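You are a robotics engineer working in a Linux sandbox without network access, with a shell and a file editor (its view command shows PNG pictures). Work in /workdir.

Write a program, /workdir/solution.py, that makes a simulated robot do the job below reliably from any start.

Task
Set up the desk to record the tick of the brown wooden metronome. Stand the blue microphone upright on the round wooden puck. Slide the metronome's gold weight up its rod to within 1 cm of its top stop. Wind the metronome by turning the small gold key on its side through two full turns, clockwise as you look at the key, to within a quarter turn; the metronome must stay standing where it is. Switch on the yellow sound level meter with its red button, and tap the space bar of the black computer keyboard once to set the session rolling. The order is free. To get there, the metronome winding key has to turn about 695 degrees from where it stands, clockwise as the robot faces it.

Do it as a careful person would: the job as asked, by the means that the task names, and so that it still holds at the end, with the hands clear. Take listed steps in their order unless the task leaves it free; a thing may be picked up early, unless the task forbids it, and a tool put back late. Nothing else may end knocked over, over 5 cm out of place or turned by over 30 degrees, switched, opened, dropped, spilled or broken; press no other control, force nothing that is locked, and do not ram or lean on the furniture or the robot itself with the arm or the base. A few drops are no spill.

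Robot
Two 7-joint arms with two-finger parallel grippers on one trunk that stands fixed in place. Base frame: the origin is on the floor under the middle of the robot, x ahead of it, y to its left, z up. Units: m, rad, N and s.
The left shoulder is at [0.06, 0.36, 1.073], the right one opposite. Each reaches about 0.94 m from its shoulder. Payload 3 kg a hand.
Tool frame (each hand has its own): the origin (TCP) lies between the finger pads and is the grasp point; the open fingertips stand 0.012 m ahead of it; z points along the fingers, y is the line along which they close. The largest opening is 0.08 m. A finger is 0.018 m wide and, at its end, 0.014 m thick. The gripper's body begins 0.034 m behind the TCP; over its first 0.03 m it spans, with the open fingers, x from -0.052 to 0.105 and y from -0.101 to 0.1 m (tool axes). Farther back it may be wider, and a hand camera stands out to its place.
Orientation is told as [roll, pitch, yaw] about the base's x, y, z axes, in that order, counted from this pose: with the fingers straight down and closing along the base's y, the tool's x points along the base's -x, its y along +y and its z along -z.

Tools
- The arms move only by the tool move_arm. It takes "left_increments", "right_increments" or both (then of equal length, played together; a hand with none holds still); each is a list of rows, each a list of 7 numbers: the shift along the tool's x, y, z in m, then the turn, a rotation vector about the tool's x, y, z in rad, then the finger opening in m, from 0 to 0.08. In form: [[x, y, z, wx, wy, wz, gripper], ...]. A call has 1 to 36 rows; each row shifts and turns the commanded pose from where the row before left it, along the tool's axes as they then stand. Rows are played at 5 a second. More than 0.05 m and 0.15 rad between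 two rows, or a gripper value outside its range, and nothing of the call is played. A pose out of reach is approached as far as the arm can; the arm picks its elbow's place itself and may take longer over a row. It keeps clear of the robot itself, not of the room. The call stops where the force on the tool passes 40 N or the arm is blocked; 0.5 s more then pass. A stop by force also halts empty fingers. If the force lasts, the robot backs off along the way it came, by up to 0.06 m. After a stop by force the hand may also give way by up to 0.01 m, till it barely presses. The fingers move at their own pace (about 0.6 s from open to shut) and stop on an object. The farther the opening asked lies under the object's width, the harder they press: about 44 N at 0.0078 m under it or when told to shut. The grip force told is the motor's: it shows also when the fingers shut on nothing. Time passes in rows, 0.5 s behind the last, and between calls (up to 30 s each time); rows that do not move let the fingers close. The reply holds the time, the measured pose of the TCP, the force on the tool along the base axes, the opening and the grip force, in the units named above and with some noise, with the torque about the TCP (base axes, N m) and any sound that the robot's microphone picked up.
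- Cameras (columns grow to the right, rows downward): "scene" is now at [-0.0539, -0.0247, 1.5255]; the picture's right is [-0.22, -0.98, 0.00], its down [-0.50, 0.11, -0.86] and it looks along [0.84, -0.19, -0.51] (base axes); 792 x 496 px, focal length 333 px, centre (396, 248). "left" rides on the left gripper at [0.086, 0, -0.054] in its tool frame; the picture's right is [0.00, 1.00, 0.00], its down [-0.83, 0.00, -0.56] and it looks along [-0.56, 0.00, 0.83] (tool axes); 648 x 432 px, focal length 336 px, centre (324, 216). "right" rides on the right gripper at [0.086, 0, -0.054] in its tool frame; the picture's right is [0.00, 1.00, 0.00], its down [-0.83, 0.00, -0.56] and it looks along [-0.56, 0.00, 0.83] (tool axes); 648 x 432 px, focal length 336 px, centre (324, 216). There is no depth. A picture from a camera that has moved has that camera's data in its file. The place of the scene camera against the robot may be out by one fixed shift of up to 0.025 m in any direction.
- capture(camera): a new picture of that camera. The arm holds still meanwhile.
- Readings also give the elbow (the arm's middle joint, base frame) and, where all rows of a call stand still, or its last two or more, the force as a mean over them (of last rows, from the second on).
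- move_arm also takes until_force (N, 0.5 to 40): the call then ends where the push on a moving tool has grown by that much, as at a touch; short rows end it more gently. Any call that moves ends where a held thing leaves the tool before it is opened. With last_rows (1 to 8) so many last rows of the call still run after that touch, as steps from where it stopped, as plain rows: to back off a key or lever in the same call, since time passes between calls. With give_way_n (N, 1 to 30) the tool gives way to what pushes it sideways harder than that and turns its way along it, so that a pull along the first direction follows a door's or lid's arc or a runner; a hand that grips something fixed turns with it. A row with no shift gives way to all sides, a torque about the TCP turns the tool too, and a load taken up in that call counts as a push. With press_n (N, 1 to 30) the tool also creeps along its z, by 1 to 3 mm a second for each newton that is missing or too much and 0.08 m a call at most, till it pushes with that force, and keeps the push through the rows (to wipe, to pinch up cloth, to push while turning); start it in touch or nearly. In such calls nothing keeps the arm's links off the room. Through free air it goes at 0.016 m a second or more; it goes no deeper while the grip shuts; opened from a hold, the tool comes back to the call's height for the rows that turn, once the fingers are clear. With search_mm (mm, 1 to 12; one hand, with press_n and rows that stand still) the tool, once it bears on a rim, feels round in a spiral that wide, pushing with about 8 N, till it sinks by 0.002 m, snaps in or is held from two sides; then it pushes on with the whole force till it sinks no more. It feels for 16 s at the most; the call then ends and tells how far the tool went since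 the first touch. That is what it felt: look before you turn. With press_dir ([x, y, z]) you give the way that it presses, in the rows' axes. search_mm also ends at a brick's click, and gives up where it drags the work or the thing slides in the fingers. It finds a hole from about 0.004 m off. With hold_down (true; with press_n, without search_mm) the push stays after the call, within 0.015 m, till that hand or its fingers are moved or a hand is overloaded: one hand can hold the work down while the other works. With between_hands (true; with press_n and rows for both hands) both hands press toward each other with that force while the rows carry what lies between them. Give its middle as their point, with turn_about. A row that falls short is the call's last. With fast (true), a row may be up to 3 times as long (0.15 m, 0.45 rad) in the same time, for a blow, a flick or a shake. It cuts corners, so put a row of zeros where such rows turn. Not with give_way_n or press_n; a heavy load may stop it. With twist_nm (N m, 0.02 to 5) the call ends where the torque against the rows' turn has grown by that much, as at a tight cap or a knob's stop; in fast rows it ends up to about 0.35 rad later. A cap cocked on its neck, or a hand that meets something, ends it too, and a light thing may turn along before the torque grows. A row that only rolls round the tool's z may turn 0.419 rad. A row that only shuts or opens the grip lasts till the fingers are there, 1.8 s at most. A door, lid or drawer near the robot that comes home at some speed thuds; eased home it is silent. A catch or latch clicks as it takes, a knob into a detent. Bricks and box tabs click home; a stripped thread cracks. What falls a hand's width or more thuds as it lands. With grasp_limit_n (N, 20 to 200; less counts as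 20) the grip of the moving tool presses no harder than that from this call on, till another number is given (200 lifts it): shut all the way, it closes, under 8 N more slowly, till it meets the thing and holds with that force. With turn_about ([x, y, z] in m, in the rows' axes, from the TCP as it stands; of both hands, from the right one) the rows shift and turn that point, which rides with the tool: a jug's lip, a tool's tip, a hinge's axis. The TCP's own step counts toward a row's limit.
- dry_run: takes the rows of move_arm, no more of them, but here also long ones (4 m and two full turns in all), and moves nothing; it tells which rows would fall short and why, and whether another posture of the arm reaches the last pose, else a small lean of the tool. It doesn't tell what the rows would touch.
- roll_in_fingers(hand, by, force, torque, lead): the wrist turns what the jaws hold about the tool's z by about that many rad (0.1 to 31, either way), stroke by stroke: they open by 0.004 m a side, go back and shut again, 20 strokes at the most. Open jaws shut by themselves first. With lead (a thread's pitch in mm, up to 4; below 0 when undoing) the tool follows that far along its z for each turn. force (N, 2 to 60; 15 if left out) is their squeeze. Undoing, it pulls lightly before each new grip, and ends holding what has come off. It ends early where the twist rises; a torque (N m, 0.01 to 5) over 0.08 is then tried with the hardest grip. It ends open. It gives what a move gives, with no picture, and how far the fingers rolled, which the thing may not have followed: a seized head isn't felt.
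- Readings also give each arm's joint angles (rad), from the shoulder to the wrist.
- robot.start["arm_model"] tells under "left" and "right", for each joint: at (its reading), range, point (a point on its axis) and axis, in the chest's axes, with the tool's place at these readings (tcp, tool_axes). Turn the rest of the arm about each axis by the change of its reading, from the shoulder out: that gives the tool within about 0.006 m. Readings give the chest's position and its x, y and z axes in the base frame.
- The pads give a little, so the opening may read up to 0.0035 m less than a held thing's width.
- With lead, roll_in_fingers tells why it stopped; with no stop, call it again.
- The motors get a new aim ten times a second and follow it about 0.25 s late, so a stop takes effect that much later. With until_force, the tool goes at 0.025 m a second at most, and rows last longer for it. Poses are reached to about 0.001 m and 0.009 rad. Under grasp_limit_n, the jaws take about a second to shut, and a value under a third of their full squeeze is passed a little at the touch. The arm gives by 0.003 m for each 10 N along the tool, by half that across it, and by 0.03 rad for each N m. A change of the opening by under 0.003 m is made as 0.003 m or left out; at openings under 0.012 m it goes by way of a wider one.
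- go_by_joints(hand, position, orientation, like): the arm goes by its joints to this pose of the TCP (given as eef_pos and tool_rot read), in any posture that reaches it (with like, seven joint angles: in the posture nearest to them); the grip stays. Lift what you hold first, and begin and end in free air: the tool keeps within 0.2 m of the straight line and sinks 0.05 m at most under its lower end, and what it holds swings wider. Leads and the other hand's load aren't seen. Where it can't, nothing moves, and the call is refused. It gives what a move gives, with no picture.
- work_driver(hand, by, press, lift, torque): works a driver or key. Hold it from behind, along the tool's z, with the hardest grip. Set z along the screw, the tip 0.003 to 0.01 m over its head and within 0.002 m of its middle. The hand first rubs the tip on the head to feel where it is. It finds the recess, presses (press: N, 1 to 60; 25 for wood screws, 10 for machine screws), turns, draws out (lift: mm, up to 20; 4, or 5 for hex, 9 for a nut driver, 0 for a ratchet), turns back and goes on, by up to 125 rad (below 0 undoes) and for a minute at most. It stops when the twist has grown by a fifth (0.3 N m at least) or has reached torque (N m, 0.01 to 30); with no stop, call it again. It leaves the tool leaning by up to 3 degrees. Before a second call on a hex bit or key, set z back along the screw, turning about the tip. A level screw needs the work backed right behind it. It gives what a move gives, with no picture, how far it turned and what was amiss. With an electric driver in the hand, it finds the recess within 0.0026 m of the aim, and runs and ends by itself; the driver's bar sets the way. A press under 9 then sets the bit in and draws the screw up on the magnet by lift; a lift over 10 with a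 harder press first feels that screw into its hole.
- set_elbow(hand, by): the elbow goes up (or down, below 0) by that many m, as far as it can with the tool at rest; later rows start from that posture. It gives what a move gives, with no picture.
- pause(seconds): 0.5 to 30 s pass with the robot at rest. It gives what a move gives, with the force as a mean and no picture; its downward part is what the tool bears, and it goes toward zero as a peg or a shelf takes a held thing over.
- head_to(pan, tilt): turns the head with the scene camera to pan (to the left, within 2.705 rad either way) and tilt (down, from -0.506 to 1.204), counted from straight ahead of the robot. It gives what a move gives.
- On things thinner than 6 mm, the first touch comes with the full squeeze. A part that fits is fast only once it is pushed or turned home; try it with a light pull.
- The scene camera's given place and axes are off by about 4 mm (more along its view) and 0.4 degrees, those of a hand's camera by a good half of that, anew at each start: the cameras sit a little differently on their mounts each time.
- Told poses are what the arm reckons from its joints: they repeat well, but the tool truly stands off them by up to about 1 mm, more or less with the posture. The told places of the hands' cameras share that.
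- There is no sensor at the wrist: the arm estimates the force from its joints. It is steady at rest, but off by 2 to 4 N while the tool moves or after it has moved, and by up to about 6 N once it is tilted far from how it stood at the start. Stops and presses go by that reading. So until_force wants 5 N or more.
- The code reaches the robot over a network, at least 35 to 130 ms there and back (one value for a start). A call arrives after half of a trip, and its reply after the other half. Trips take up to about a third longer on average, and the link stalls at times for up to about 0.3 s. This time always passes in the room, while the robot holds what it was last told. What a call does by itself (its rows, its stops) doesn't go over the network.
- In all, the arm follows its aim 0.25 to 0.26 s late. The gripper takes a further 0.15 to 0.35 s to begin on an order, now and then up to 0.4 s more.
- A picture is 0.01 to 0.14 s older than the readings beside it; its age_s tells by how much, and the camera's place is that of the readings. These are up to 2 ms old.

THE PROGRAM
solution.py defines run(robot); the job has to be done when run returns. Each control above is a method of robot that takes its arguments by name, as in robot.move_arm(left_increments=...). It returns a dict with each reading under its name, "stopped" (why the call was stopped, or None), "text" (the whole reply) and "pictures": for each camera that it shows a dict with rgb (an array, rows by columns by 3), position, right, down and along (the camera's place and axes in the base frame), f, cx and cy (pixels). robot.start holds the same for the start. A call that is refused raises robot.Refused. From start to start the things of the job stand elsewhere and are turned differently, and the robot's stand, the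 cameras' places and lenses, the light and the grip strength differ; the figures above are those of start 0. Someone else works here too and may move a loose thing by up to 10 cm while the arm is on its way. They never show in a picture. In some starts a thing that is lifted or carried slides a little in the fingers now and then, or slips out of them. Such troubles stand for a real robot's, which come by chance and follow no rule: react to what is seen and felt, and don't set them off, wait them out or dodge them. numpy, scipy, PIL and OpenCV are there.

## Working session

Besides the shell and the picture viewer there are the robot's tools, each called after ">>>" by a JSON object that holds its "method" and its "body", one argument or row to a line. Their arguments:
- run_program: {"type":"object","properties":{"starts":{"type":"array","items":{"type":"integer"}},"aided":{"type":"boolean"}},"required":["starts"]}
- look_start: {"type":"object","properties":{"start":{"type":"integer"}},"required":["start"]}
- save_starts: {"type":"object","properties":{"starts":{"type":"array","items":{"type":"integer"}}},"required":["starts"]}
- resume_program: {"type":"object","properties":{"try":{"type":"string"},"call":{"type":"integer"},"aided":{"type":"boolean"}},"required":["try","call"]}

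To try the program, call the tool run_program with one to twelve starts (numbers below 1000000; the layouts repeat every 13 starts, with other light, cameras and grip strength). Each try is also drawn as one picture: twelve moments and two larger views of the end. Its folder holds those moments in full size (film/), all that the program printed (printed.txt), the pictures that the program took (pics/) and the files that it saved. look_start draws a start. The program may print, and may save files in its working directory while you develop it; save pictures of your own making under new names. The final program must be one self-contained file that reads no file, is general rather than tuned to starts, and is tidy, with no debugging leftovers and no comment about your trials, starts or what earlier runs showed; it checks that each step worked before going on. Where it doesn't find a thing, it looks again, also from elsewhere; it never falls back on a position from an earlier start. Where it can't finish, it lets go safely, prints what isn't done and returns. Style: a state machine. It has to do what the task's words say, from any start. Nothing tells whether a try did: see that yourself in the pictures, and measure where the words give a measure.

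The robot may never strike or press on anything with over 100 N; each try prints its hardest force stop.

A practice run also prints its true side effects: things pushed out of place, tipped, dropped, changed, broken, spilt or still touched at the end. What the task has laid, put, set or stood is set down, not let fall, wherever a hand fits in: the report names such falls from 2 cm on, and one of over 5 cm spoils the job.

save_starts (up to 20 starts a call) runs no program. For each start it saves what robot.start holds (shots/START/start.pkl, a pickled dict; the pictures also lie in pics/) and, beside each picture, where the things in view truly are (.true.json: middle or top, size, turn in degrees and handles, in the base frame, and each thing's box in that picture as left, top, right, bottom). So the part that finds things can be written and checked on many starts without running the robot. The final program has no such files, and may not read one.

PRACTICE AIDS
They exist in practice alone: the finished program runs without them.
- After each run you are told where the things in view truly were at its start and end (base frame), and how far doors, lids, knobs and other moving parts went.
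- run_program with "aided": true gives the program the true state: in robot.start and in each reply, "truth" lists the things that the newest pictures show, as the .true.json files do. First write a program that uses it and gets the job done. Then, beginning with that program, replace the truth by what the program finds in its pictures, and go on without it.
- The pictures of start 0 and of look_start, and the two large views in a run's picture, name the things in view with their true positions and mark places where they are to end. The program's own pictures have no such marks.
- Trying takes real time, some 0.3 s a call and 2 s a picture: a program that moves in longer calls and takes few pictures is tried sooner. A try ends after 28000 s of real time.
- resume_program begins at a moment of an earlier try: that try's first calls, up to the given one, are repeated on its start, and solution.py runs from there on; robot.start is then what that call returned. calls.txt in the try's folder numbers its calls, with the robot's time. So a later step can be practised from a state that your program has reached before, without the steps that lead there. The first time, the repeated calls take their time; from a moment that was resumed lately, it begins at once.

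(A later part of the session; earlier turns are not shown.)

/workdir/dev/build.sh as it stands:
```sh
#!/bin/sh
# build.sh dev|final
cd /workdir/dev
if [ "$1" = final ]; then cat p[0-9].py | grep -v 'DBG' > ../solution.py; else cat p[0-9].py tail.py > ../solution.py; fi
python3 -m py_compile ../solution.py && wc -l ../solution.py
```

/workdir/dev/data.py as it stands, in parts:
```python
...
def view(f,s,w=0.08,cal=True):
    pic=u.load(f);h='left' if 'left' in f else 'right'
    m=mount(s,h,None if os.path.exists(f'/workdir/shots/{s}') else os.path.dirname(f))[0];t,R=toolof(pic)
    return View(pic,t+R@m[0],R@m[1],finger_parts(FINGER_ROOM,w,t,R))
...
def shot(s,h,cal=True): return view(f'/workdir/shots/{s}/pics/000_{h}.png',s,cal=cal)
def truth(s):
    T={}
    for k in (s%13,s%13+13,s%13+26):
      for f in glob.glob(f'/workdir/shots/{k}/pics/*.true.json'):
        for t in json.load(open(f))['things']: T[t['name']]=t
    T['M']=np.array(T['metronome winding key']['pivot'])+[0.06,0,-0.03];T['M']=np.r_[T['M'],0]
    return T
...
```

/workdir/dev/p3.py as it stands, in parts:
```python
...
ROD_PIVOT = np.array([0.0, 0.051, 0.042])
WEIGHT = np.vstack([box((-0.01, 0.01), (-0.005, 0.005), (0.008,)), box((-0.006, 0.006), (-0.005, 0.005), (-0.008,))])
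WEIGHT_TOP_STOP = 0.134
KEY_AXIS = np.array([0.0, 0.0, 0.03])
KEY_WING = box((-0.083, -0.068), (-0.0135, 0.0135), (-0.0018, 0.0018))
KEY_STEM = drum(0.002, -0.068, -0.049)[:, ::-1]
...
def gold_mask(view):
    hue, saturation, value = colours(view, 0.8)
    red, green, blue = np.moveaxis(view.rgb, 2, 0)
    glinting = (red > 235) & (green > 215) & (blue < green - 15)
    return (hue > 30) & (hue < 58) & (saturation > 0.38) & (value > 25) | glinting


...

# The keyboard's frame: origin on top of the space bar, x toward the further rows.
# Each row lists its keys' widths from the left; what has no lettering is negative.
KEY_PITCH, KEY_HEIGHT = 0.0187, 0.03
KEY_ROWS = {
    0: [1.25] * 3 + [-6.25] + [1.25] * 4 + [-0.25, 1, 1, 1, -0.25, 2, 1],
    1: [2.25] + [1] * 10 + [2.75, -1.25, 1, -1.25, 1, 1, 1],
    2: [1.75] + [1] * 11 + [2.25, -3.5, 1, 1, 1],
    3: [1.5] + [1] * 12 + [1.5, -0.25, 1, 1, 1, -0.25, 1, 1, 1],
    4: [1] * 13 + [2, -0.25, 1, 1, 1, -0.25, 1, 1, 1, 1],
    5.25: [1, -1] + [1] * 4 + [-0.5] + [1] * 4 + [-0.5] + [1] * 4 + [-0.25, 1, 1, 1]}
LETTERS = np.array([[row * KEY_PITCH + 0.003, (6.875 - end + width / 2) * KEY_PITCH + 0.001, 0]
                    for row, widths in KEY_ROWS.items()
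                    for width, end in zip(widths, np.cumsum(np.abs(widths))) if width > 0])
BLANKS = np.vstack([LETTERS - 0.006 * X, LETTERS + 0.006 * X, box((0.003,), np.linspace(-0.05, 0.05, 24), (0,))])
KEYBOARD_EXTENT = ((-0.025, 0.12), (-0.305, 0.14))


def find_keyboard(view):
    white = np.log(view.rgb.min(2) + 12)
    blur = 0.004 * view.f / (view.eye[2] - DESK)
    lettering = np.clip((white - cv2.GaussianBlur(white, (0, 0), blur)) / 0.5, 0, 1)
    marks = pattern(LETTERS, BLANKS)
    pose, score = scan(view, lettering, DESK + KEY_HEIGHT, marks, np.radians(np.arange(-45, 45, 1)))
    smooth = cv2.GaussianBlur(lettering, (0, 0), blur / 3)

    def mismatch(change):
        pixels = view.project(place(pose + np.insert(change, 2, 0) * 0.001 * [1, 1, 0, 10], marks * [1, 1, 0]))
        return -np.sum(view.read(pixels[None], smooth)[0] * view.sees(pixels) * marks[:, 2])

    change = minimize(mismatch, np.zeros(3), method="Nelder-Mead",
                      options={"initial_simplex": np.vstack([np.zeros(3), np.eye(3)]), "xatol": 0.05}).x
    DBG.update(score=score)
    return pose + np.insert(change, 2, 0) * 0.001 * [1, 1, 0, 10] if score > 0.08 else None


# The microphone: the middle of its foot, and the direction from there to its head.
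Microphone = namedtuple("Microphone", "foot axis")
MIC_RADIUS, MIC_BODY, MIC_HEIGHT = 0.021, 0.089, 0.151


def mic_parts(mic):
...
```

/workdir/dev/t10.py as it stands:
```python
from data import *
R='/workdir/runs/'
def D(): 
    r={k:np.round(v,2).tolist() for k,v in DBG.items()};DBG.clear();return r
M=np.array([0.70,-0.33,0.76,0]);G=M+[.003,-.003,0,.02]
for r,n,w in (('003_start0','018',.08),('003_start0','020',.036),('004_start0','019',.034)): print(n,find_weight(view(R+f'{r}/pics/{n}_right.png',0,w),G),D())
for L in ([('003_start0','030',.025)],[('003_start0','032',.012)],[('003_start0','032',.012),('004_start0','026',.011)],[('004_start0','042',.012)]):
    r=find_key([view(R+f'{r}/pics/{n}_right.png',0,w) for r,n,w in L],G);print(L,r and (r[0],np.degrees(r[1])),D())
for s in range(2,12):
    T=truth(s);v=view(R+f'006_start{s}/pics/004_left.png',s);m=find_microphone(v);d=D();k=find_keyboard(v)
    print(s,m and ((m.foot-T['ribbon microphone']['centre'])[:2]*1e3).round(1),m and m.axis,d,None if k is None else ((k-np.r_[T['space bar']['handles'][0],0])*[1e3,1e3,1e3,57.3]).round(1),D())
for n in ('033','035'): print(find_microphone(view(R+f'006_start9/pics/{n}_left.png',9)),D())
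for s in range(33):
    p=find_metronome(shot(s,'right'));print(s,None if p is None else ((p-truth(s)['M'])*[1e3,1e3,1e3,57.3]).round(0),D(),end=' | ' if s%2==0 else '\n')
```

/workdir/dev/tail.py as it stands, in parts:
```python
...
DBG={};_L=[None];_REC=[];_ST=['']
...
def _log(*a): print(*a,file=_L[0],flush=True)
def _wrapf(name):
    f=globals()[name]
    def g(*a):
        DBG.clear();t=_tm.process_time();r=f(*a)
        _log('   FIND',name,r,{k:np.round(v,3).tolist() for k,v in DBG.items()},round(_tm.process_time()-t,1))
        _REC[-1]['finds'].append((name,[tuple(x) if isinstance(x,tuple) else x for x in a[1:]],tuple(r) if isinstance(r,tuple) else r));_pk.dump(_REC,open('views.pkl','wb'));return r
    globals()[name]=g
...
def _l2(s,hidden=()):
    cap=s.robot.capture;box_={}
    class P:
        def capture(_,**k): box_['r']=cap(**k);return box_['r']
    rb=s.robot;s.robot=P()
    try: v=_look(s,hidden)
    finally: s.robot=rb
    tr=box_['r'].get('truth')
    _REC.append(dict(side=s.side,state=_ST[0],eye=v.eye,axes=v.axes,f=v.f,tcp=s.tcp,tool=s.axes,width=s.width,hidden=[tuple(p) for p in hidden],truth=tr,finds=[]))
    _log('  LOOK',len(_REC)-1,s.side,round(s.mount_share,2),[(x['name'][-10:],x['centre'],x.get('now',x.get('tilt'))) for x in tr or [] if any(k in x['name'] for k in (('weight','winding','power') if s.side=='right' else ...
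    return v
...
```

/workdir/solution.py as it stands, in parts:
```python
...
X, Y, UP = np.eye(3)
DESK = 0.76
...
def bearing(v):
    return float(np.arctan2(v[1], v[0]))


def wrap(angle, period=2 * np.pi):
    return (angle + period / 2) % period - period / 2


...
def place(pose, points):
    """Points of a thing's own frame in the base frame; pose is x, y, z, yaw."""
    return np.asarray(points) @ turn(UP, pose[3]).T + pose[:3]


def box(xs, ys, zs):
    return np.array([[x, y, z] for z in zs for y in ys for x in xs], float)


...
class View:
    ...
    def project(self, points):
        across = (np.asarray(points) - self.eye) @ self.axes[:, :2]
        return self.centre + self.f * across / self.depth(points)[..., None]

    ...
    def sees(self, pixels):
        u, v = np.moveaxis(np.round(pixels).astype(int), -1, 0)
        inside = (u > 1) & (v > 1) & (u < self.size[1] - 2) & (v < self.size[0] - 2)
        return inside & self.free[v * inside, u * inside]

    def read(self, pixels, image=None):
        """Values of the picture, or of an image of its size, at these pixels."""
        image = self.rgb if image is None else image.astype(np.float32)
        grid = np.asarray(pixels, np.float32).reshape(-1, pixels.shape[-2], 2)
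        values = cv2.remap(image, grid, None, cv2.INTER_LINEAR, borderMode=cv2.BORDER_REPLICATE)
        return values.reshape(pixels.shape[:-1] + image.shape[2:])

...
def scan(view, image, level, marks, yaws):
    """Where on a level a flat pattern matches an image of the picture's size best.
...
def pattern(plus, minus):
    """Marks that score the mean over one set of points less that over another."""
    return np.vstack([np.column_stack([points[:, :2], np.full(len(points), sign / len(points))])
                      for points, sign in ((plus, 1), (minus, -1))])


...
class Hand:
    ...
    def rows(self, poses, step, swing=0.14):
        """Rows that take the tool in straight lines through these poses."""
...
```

View /workdir/v/a.png

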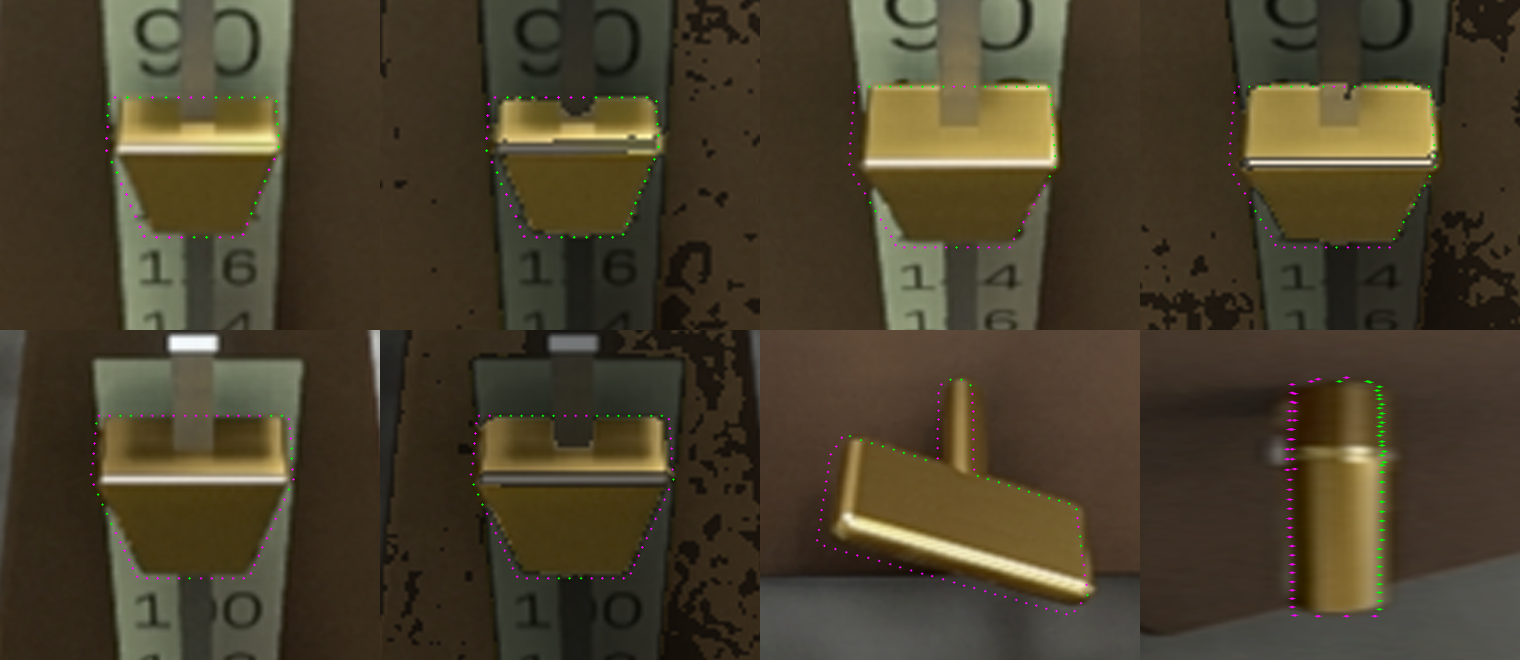

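View /workdir/v/b.png

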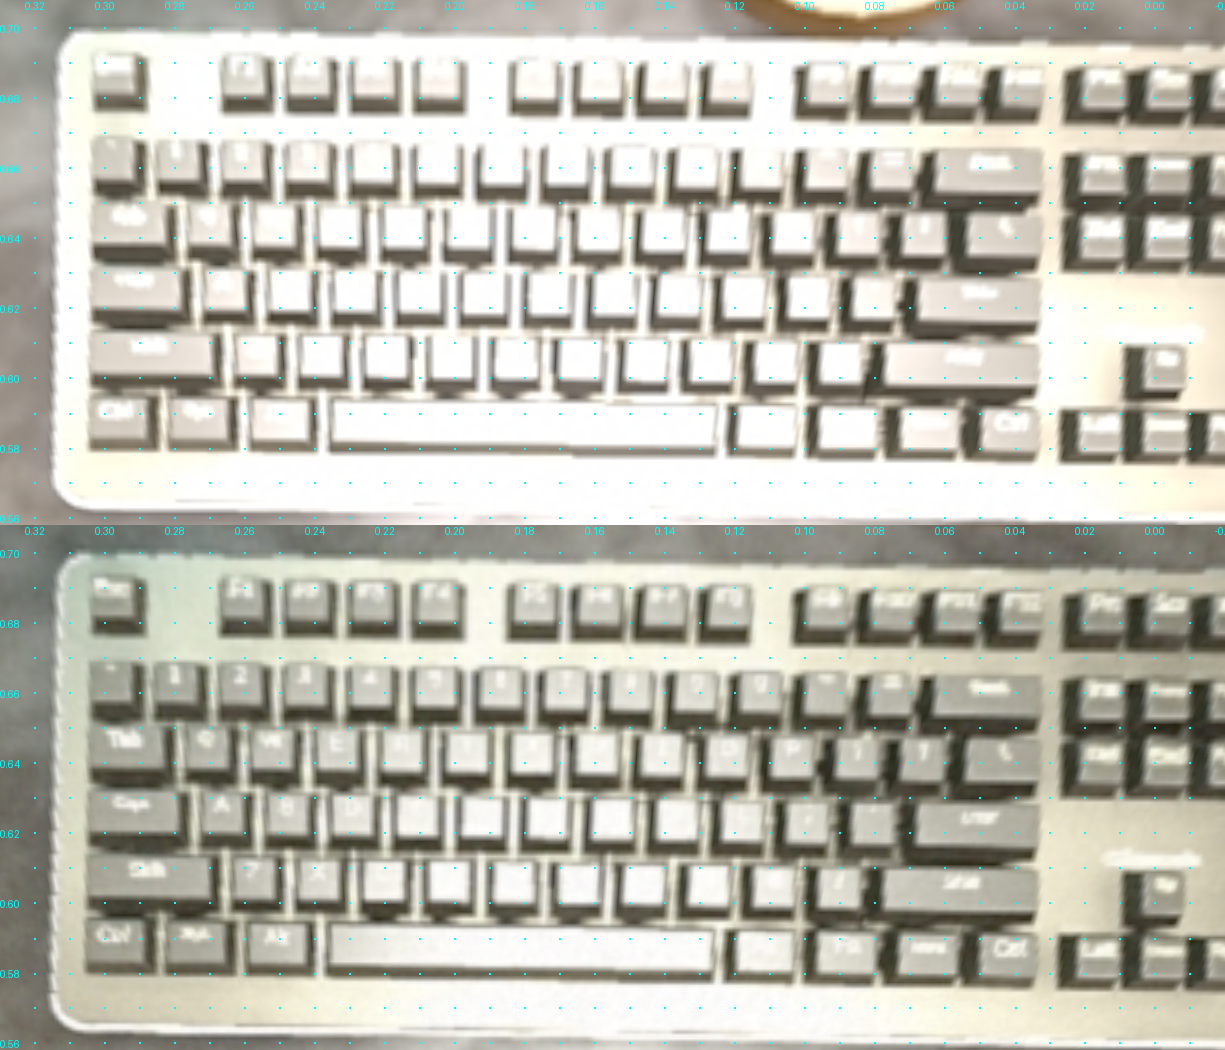

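```bash
cd /workdir/dev; python3 - <<'E'
s=open('p3.py').read()
a=s.index("# The keyboard's frame");b=s.index("# The microphone: the middle")
s=s[:a]+'''# The keyboard's frame: origin on top of the space bar, x toward the further rows.
# Each row lists its keys' widths from the left, with the gaps as negative widths.
KEY_PITCH, KEY_HEIGHT = 0.0187, 0.03
KEY_ROWS = {
    0: [1.25] * 3 + [6.25] + [1.25] * 4 + [-0.25, 1, 1, 1, -0.25, 2, 1],
    1: [2.25] + [1] * 10 + [2.75, -1.25, 1, -1.25, 1, 1, 1],
    2: [1.75] + [1] * 11 + [2.25, -3.5, 1, 1, 1],
    3: [1.5] + [1] * 12 + [1.5, -0.25, 1, 1, 1, -0.25, 1, 1, 1],
    4: [1] * 13 + [2, -0.25, 1, 1, 1, -0.25, 1, 1, 1, 1],
    5.25: [1, -1] + [1] * 4 + [-0.5] + [1] * 4 + [-0.5] + [1] * 4 + [-0.25, 1, 1, 1]}
KEYS = [(row * KEY_PITCH, (6.875 - end) * KEY_PITCH, (6.875 - end + width) * KEY_PITCH)
        for row, widths in KEY_ROWS.items() for width, end in zip(widths, np.cumsum(np.abs(widths))) if width > 0]
KEYBOARD_EXTENT = ((-0.025, 0.12), (-0.305, 0.14))


def key_points(ahead):
    """Points across all key tops, so far ahead of their middles."""
    return np.vstack([box((x + ahead,), np.arange(right + 0.0063, left - 0.005, 0.006), (0,)) for x, right, left in KEYS])


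def find_keyboard(view):
    """The keys' tops are brighter than their flanks, with or without glare."""
    white = np.log(view.rgb.min(2) + 12)
    relief = np.tanh(3 * (white - cv2.GaussianBlur(white, (0, 0), 0.005 * view.f / (view.eye[2] - DESK))))
    flanks = np.vstack([box((x - 0.002, x + 0.002), (right + 0.002, left - 0.002), (0,)) for x, right, left in KEYS])
    marks = pattern(np.vstack([key_points(-0.004), key_points(0.003)]), np.vstack([key_points(-0.0085), flanks]))
    pose, score = scan(view, relief, DESK + KEY_HEIGHT, marks, np.radians(np.arange(-45, 45, 0.75)))
    brinks = pattern(key_points(-0.005), key_points(-0.008))

    def shifted(change):
        return pose + [0.001 * change[0], 0, 0, 0.005 * change[1]]

    def mismatch(change):
        pixels = view.project(place(shifted(change), brinks * [1, 1, 0]))
        return -np.sum(view.read(pixels[None], relief)[0] * view.sees(pixels) * brinks[:, 2])

    change = minimize(mismatch, np.zeros(2), method="Nelder-Mead",
                      options={"initial_simplex": np.vstack([np.zeros(2), np.eye(2)]), "xatol": 0.05}).x
    DBG.update(score=score, change=change)
    return shifted(change) if score > 0.2 else None


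'''+s[b:]
s=s.replace("(hue > 30) & (hue < 58) & (saturation > 0.38)","(hue > 37) & (hue < 60) & (saturation > 0.42)")
s=s.replace("WEIGHT = np.vstack([box((-0.01, 0.01), (-0.005, 0.005), (0.008,)), box((-0.006, 0.006), (-0.005, 0.005), (-0.008,))])","WEIGHT = np.vstack([box((-half, half), (-0.005, 0.005), (z,)) for half, z in ((0.0095, 0.008), (0.0056, -0.007))])")
s=s.replace("box((-0.083, -0.068), (-0.0135, 0.0135), (-0.0018, 0.0018))","box((-0.0825, -0.068), (-0.013, 0.013), (-0.0015, 0.0015))")
open('p3.py','w').write(s)
s=open('tail.py').read()
s=s.replace("        _REC[-1]['finds']","""        t=_true(name,a)
        if t is not None:
            e=None if r is None else (_flat(name,r)-_flat(name,t))*1e3
            if e is not None and name=='find_key': e[-1]=wrap(e[-1]/1e3,np.pi)*1e3
            bad=e is None or np.abs(e[:3]).max()>(3 if name in('find_key','find_weight') else 9) or (name=='find_key' and abs(e[-1])>200) or (name=='find_weight' and abs(e[-1])>3)
            _log('   ERR',name,None if e is None else e.round(1),'BAD' if bad else '')
            if bad and FALLBACK: r=t
        _REC[-1]['finds']""")
s=s.replace("def _wrapf(name):","""_T={};FALLBACK=False
def _flat(n,r): return np.r_[r[0],r[1:]] if n in('find_key','find_weight') else np.r_[r.foot+r.axis*.0755,r.axis] if 'microphone' in n else np.array(r)
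def _true(n,a):
    if not _T: return None
    g=lambda k,f='centre':np.array(_T[k][f],float)
    try:
        if n in('find_metronome','find_key','find_weight'):
            ax=g('metronome winding key','axis');M=np.r_[g('metronome winding key','pivot')+0.06*ax-[0,0,.03],bearing(ax)]
            if n=='find_metronome': return M
            if n=='find_key': return M,np.radians(_T['metronome winding key']['now'])
            return M,-np.radians(_T['metronome rod']['now']),_T['metronome weight']['now']+WEIGHT_TOP_STOP-.075
        if n=='find_meter': return np.r_[g('level meter power button','handles')[0],0]
        if n=='find_keyboard': return np.r_[g('space bar','handles')[0],-0.016]
        if n=='find_puck': return g('record rest puck')+[0,0,.01]
        if 'microphone' in n and _T['ribbon microphone']['tilt']<8: return Microphone(g('ribbon microphone')-[0,0,.0755],UP)
    except KeyError: pass
def _wrapf(name):""")
s=s.replace("    tr=box_['r'].get('truth')\n","    tr=box_['r'].get('truth');_T.update({x['name']:x for x in tr or []})\n")
s=s.replace("DBG.clear();t=_tm.process_time();r=f(*a)","DBG.clear();t=_tm.process_time();r=f(*a)")
open('tail.py','w').write(s)
s=open('build.sh').read()
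s=s.replace('python3 -m py','[ "$1" = fallback ] && echo "FALLBACK=True" >> ../solution.py\npython3 -m py')
open('build.sh','w').write(s)
E
sed -i '/^for s in range(33)/,$d' t10.py; cat >> t10.py <<'E'
for s in range(0,33,2):
    k=find_keyboard(shot(s,'left'));print(s,None if k is None else ((k-np.r_[truth(s)['space bar']['handles'][0],0])*[1e3,1e3,1e3,57.3]).round(1),D())
E
time python3 t10.py; ./build.sh fallback
```

```text
018 (array([ 0.6994, -0.3303,  0.7601,  0.0007]), np.float64(0.001872566732697808), np.float64(0.0994006071809463)) {'covered': 0.8, 'share': 0.93}
020 (array([ 0.6993, -0.33  ,  0.76  ,  0.0003]), np.float64(0.00017903152344128518), np.float64(0.10038837108380028)) {'covered': 0.87, 'share': 0.81}
019 (array([ 0.6983, -0.3302,  0.7599, -0.0279]), np.float64(0.0008969629343120473), np.float64(0.13087752143629597)) {'covered': 0.77, 'share': 0.82}
[('003_start0', '030', 0.025)] (array([ 0.7004, -0.3301,  0.7593, -0.0065]), np.float64(18.808678891833118)) {'covered': 0.33, 'share': 0.64}
[('003_start0', '032', 0.012)] (array([ 0.7   , -0.3296,  0.7596, -0.0052]), np.float64(18.482838065756)) {'covered': 0.59, 'share': 0.59}
[('003_start0', '032', 0.012), ('004_start0', '026', 0.011)] (array([ 0.6997, -0.3299,  0.7598, -0.0129]), np.float64(19.827910831211383)) {'covered': 0.49, 'share': 0.55}
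[('004_start0', '042', 0.012)] None {'covered': 0.28, 'share': 0.68}
2 [ 0.1 -1. ] [0. 0. 1.] {'covered': 0.92, 'share': 0.92} [ 0.2  0.   0.  -0.9] {'score': 0.81, 'change': [0.16, -0.69]}
3 [-1.2  1.6] [0. 0. 1.] {'covered': 0.71, 'share': 0.86} [-0.2  2.   0.  -0.7] {'score': 0.75, 'change': [-0.24, 0.18]}
4 [-0.6  0.9] [0. 0. 1.] {'covered': 0.93, 'share': 0.96} [ 0.7  2.   0.  -0.9] {'score': 0.8, 'change': [0.75, -0.39]}
5 [-1.   0.1] [0. 0. 1.] {'covered': 0.93, 'share': 0.89} [-0.3  2.   0.  -1. ] {'score': 0.74, 'change': [-0.3, -0.9]}
6 [0.2 0.3] [0. 0. 1.] {'covered': 0.95, 'share': 0.92} [ 0.4  2.   0.  -1. ] {'score': 0.76, 'change': [0.43, -0.88]}
7 [-1.4 -1.1] [0. 0. 1.] {'covered': 0.93, 'share': 0.91} [-0.5  2.   0.  -0.9] {'score': 0.69, 'change': [-0.54, -0.41]}
8 [ 0.8 -1.6] [0. 0. 1.] {'covered': 0.95, 'share': 0.88} [ 0.7  0.   0.  -1.1] {'score': 0.76, 'change': [0.73, -1.3]}
9 [1.4 0.2] [0. 0. 1.] {'covered': 0.94, 'share': 0.9} [ 1.  2.  0. -1.] {'score': 0.81, 'change': [1.04, -0.91]}
10 [-0.6  0.7] [0. 0. 1.] {'covered': 0.95, 'share': 0.9} [ 0.4  2.   0.  -0.9] {'score': 0.85, 'change': [0.38, -0.51]}
11 [-4.3 -0.8] [0. 0. 1.] {'covered': 0.75, 'share': 0.94} [-2.3  2.   0.  -0.8] {'score': 0.81, 'change': [-0.28, -0.22]}
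Microphone(foot=array([0.8179, 0.143 , 0.781 ]), axis=array([0.4005, 0.9163, 0.    ])) {'covered': 0.83, 'share': 0.66}
Microphone(foot=array([0.8177, 0.1419, 0.781 ]), axis=array([0.3872, 0.922 , 0.    ])) {'covered': 0.81, 'share': 0.7}
0 [-0.2  0.   0.  -0.9] {'score': 0.87, 'change': [-0.22, -0.57]}
2 [ 0.2  0.   0.  -0.9] {'score': 0.81, 'change': [0.15, -0.49]}
4 [ 1.8  2.   0.  -0.7] {'score': 0.56, 'change': [-0.22, 0.01]}
6 [ 0.8  2.   0.  -1. ] {'score': 0.64, 'change': [0.82, -0.79]}
8 [ 0.9  0.   0.  -1. ] {'score': 0.71, 'change': [0.88, -1.04]}
10 [ 1.3  2.   0.  -0.9] {'score': 0.74, 'change': [1.25, -0.64]}
12 [-2.8  0.   0.  -0.9] {'score': 0.72, 'change': [1.2, -0.55]}
14 [-4.7  2.   0.  -1. ] {'score': 0.55, 'change': [-0.67, -1.04]}
16 [-0.8  2.   0.  -0.8] {'score': 0.76, 'change': [1.2, -0.33]}
18 [ 0.5  2.   0.  -1.1] {'score': 0.73, 'change': [0.46, -1.29]}
20 [ 0.4  0.   0.  -1. ] {'score': 0.8, 'change': [0.44, -0.73]}
22 [-1.3  0.   0.  -1. ] {'score': 0.5, 'change': [0.74, -0.79]}
24 [-0.7  2.   0.  -0.9] {'score': 0.78, 'change': [1.29, -0.39]}
26 [ 0.2  0.   0.  -0.9] {'score': 0.8, 'change': [0.22, -0.46]}
28 [-0.2  2.   0.  -1.1] {'score': 0.8, 'change': [-0.24, 1.56]}
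30 [-0.4  0.   0.  -0.7] {'score': 0.82, 'change': [-0.44, 0.29]}
32 [ 1.1  0.   0.  -0.7] {'score': 0.88, 'change': [1.07, 0.14]}
1196 ../solution.py
real	0m42.709s
user	0m42.398s
sys	0m0.390s
```

>>> {"method": "run_program", "body": {
  "starts": [0],
  "aided": true
}}

```text
start 0: the program ran to its end; ended at 242 s after 128 calls; force stops 0; side effects: none; picture: runs/008_start0/film.png
truly, at the start (base frame, m): ribbon microphone middle [0.775, 0.314, 0.835], turned 64.0 degrees; record rest puck middle [0.82, 0.03, 0.77], turned -90.0 degrees; metronome weight middle [0.7, -0.28, 0.902], slid to 0.04 (shut 0.0, open 0.075); metronome winding key middle [0.629, -0.33, 0.79], turned to 25.0 degrees (shut 0.0, open 360.0); level meter power button middle [0.832, -0.14, 0.791], slid to -0.0 (shut 0.0, open 0.003); space bar middle [0.638, 0.13, 0.784], slid to -0.0 (shut 0.0, open 0.004); metronome rod middle [0.7, -0.28, 0.877], turned to 0.0 degrees (shut 0.0, open 22.0); alt key middle [0.639, 0.201, 0.784], slid to -0.0 (shut 0.0, open 0.004); v key middle [0.657, 0.151, 0.784], slid to -0.0 (shut 0.0, open 0.004); c key middle [0.657, 0.17, 0.784], slid to -0.0 (shut 0.0, open 0.004); b key middle [0.656, 0.133, 0.784], slid to -0.0 (shut 0.0, open 0.004); x key middle [0.657, 0.189, 0.784], slid to -0.0 (shut 0.0, open 0.004); n key middle [0.656, 0.114, 0.784], slid to -0.0 (shut 0.0, open 0.004); system key middle [0.639, 0.224, 0.784], slid to -0.0 (shut 0.0, open 0.004); z key middle [0.657, 0.207, 0.784], slid to -0.0 (shut 0.0, open 0.004); m key middle [0.656, 0.095, 0.784], slid to -0.0 (shut 0.0, open 0.004)
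truly, at the end (base frame, m): ribbon microphone middle [0.821, 0.029, 0.855], turned 44.0 degrees; record rest puck middle [0.82, 0.03, 0.77], turned -90.0 degrees; metronome weight middle [0.698, -0.277, 0.933], slid to 0.0713 (shut 0.0, open 0.075); metronome winding key middle [0.629, -0.329, 0.79], turned to 728.6 degrees (shut 0.0, open 360.0); level meter power button middle [0.832, -0.14, 0.791], slid to -0.0 (shut 0.0, open 0.003); space bar middle [0.638, 0.13, 0.784], slid to -0.0 (shut 0.0, open 0.004); metronome rod middle [0.698, -0.277, 0.877], turned to -0.1 degrees (shut 0.0, open 22.0); control key middle [0.639, 0.247, 0.784], slid to -0.0 (shut 0.0, open 0.004); metronome middle [0.699, -0.316, 0.86], turned -179.0 degrees; system key middle [0.639, 0.224, 0.784], slid to -0.0 (shut 0.0, open 0.004); shift key middle [0.658, 0.238, 0.784], slid to -0.0 (shut 0.0, open 0.004); alt key middle [0.639, 0.201, 0.784], slid to -0.0 (shut 0.0, open 0.004); caps key middle [0.677, 0.242, 0.784], slid to -0.0 (shut 0.0, open 0.004); z key middle [0.657, 0.207, 0.784], slid to -0.0 (shut 0.0, open 0.004); a key middle [0.676, 0.216, 0.784], slid to -0.0 (shut 0.0, open 0.004); tab key middle [0.695, 0.244, 0.784], slid to -0.0 (shut 0.0, open 0.004)
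truly, parts that move: metronome weight slides from 0 (shut) to 75 (open) mm: 40 at the start, 39.9 to 72.1 on the way, 71.3 at the end; metronome winding key turns from 0 (shut) to 360 (open) degrees: 25 at the start, 25 to 728.6 on the way, 728.6 at the end; level meter power button slides from 0 (shut) to 3 (open) mm: -0 at the start, -0 to -0 on the way, -0 at the end; space bar slides from 0 (shut) to 4 (open) mm: -0 at the start, -0 to -0 on the way, -0 at the end; metronome rod turns from 0 (shut) to 22 (open) degrees: 0 at the start, -0.1 to 0 on the way, -0.1 at the end; alt key slides from 0 (shut) to 4 (open) mm: -0 at the start, -0 to -0 on the way, -0 at the end; v key slides from 0 (shut) to 4 (open) mm: -0 at the start, -0 to -0 on the way, -0 at the end; c key slides from 0 (shut) to 4 (open) mm: -0 at the start, -0 to -0 on the way, -0 at the end
The desk is set up.
```

```bash
cd /workdir
grep -E "STATE|ERR|FIND|heard|!!|touch" runs/008_start0/log.txt | cut -c1-210 | sed -E 's/^ t ([0-9.]+) (right|left) .* q \[[^]]*\]/ t \1/' | grep -v "FIND find_\(keyb\|meter\|metr\)"
```

```text
STATE clear_hands wound 0.0
STATE approach_meter wound 0.0
   ERR find_meter [-4.1  0.2  0.1  4.5] 
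   ERR find_meter [ 1.4 -0.9  0.3  0.4] 
   FIND display_glow 0.6566391 {} 0.0
STATE press_button wound 0.0
 t 23.4  ['a touch in row 12; it went on from row 14', 'heard: click']
   ERR find_meter [ 1.5 -0.9  0.6 -0. ] 
   FIND display_glow 2.3926144 {} 0.0
STATE clear_hands wound 0.0
STATE approach_weight wound 0.0
   ERR find_metronome [  -1.1   21.5    0.  3146.7] BAD
   FIND find_weight (array([ 0.7001, -0.33  ,  0.7601,  0.0022]), np.float64(0.005478139207037673), np.float64(0.09941442540551729)) {'covered': 0.775, 'share': 0.925} 0.1
   ERR find_weight [ 0.1 -0.   0.1  2.2  5.5  0.4] 
   FIND find_weight (array([ 0.7001, -0.3297,  0.7599,  0.0022]), np.float64(0.0012037930807278498), np.float64(0.09983179957553841)) {'covered': 0.878, 'share': 0.923} 0.1
   ERR find_weight [ 0.1  0.3 -0.1  2.2  1.2  0.8] 
STATE raise_weight wound 0.0
   FIND find_weight (array([ 0.6992, -0.3302,  0.7598, -0.02  ]), np.float64(0.0039289677317085265), np.float64(0.13150856412051445)) {'covered': 0.906, 'share': 0.899} 0.1
   ERR find_weight [ -0.8  -0.2  -0.2 -20.    2.2   0.7] 
STATE clear_hands wound 0.0
STATE approach_key wound 0.0
   ERR find_metronome None BAD
   FIND find_key (array([ 0.7014, -0.3293,  0.7602, -0.0116]), np.float64(0.32134582192298816)) {'covered': 0.627, 'share': 0.638} 0.1
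   ERR find_key [   1.4    0.7    0.2  -11.6 -115. ] 
STATE measure_key wound 0.0
   FIND find_key (array([ 0.7012, -0.3295,  0.7604,  0.0132]), np.float64(0.4389372465986528)) {'covered': 0.548, 'share': 0.669} 0.2
   ERR find_key [ 1.2  0.5  0.4 13.2  2.6] 
STATE turn_key wound 0.0
STATE measure_key wound 204.5
   FIND find_key (array([ 0.7017, -0.3291,  0.7598,  0.0146]), np.float64(0.9042811660260316)) {'covered': 0.394, 'share': 0.611} 0.2
   ERR find_key [ 1.7  0.3 -0.2  4.6 43.8] 
STATE turn_key wound 206.7
STATE measure_key wound 384.5
   FIND find_key (array([ 0.7013, -0.3279,  0.7601,  0.0163]), np.float64(0.7386214999678792)) {'covered': 0.364, 'share': 0.591} 0.2
   ERR find_key [   1.3    0.5    0.1    6.3 -102.6] 
STATE turn_key wound 377.2
STATE measure_key wound 564.4
   FIND find_key (array([ 0.7011, -0.3272,  0.7603,  0.0261]), np.float64(0.733083239556675)) {'covered': 0.404, 'share': 0.639} 0.1
   ERR find_key [   1.1    0.6    0.3    6.1 -109.9] 
STATE turn_key wound 556.9
STATE measure_key wound 704.2
   FIND find_key (array([ 0.7014, -0.3264,  0.7602,  0.04  ]), np.float64(0.1438730630828341)) {'covered': 0.715, 'share': 0.655} 0.1
   ERR find_key [ 1.4  0.8  0.2 10.  -6.2] 
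STATE clear_hands wound 703.1
STATE leave_key wound 703.1
STATE approach_microphone wound 703.1
   ERR find_keyboard [ 0.9  0.   0.  -0.4] 
   FIND find_puck [0.8207 0.0297 0.78  ] {'score': 0.962, 'share': 1.0} 0.0
   ERR find_puck [ 0.7 -0.3  0. ] 
   FIND find_microphone Microphone(foot=array([0.7757, 0.3131, 0.76  ]), axis=array([0., 0., 1.])) {'covered': 0.893, 'share': 0.849} 0.2
   ERR find_microphone [ 0.7 -0.9  0.5  0.   0.   0. ] 
STATE aim_at_microphone wound 703.1
   FIND find_microphone Microphone(foot=array([0.7756, 0.3135, 0.76  ]), axis=array([0., 0., 1.])) {'covered': 0.954, 'share': 0.788} 0.2
   ERR find_microphone [ 0.6 -0.5  0.5  0.   0.   0. ] 
   FIND find_microphone Microphone(foot=array([0.7751, 0.3137, 0.76  ]), axis=array([0., 0., 1.])) {'covered': 0.943, 'share': 0.644} 0.3
   ERR find_microphone [ 0.1 -0.3  0.5  0.   0.   0. ] 
STATE grasp_microphone wound 703.1
   FIND find_microphone Microphone(foot=array([0.7742, 0.3135, 0.76  ]), axis=array([0., 0., 1.])) {'covered': 0.944, 'share': 0.549} 0.2
   ERR find_microphone [-0.8 -0.5  0.5  0.   0.   0. ] 
   FIND find_held_microphone Microphone(foot=array([0.7741, 0.3137, 0.7964]), axis=array([-0.018 ,  0.0012,  0.9998])) {'share': 0.903, 'values': [-0.002, -0.003, -0.018]} 0.1
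   ERR find_held_microphone [ -2.3  -0.2   1.9 -18.    1.2  -0.2] 
STATE carry_microphone wound 703.1
   FIND find_held_microphone Microphone(foot=array([0.8022, 0.3079, 0.7949]), axis=array([-0.0076, -0.0005,  1.    ])) {'share': 0.911, 'values': [-0.0, -0.0, -0.003]} 0.1
   ERR find_held_microphone [-2.4 -0.2  2.4 -7.6 -0.5 -0. ] 
   FIND find_held_microphone Microphone(foot=array([0.8138, 0.1295, 0.7956]), axis=array([ 0.0072, -0.0002,  1.    ])) {'share': 0.688, 'values': [0.0, 0.0, -0.0]} 0.1
   ERR find_held_microphone [-1.7  0.4  2.1  7.2 -0.2 -0. ] 
STATE centre_microphone wound 703.1
   FIND find_puck [0.821  0.0303 0.78  ] {'score': 0.909, 'share': 0.851} 0.1
   ERR find_puck [1.  0.3 0. ] 
   FIND find_held_microphone Microphone(foot=array([0.8205, 0.0295, 0.7947]), axis=array([-0.0007,  0.0024,  1.    ])) {'share': 0.856, 'values': [0.0, 0.0, 0.0]} 0.1
   ERR find_held_microphone [-1.6  0.7  2.2 -0.7  2.4 -0. ] 
   FIND find_puck None {'score': 0.451, 'share': 0.3} 0.1
   ERR find_puck None BAD
STATE set_microphone wound 703.1
   FIND find_puck [0.8201 0.0296 0.78  ] {'score': 0.805, 'share': 0.882} 0.0
   ERR find_puck [ 0.1 -0.4  0. ] 
   FIND confirm_microphone Microphone(foot=array([0.822 , 0.0284, 0.78  ]), axis=array([0., 0., 1.])) {'share': 0.847} 0.0
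   ERR confirm_microphone [ 1.  -0.6  0.5  0.   0.   0. ] 
STATE clear_hands wound 703.1
STATE approach_space_bar wound 703.1
   ERR find_keyboard [ 0.6  0.   0.  -1.8] 
   ERR find_keyboard [ 0.1  0.   0.  -0.2] 
STATE tap_space_bar wound 703.1
 t 236.9  ['a touch in row 11; it went on from row 13', 'heard: click']
STATE clear_hands wound 703.1
```

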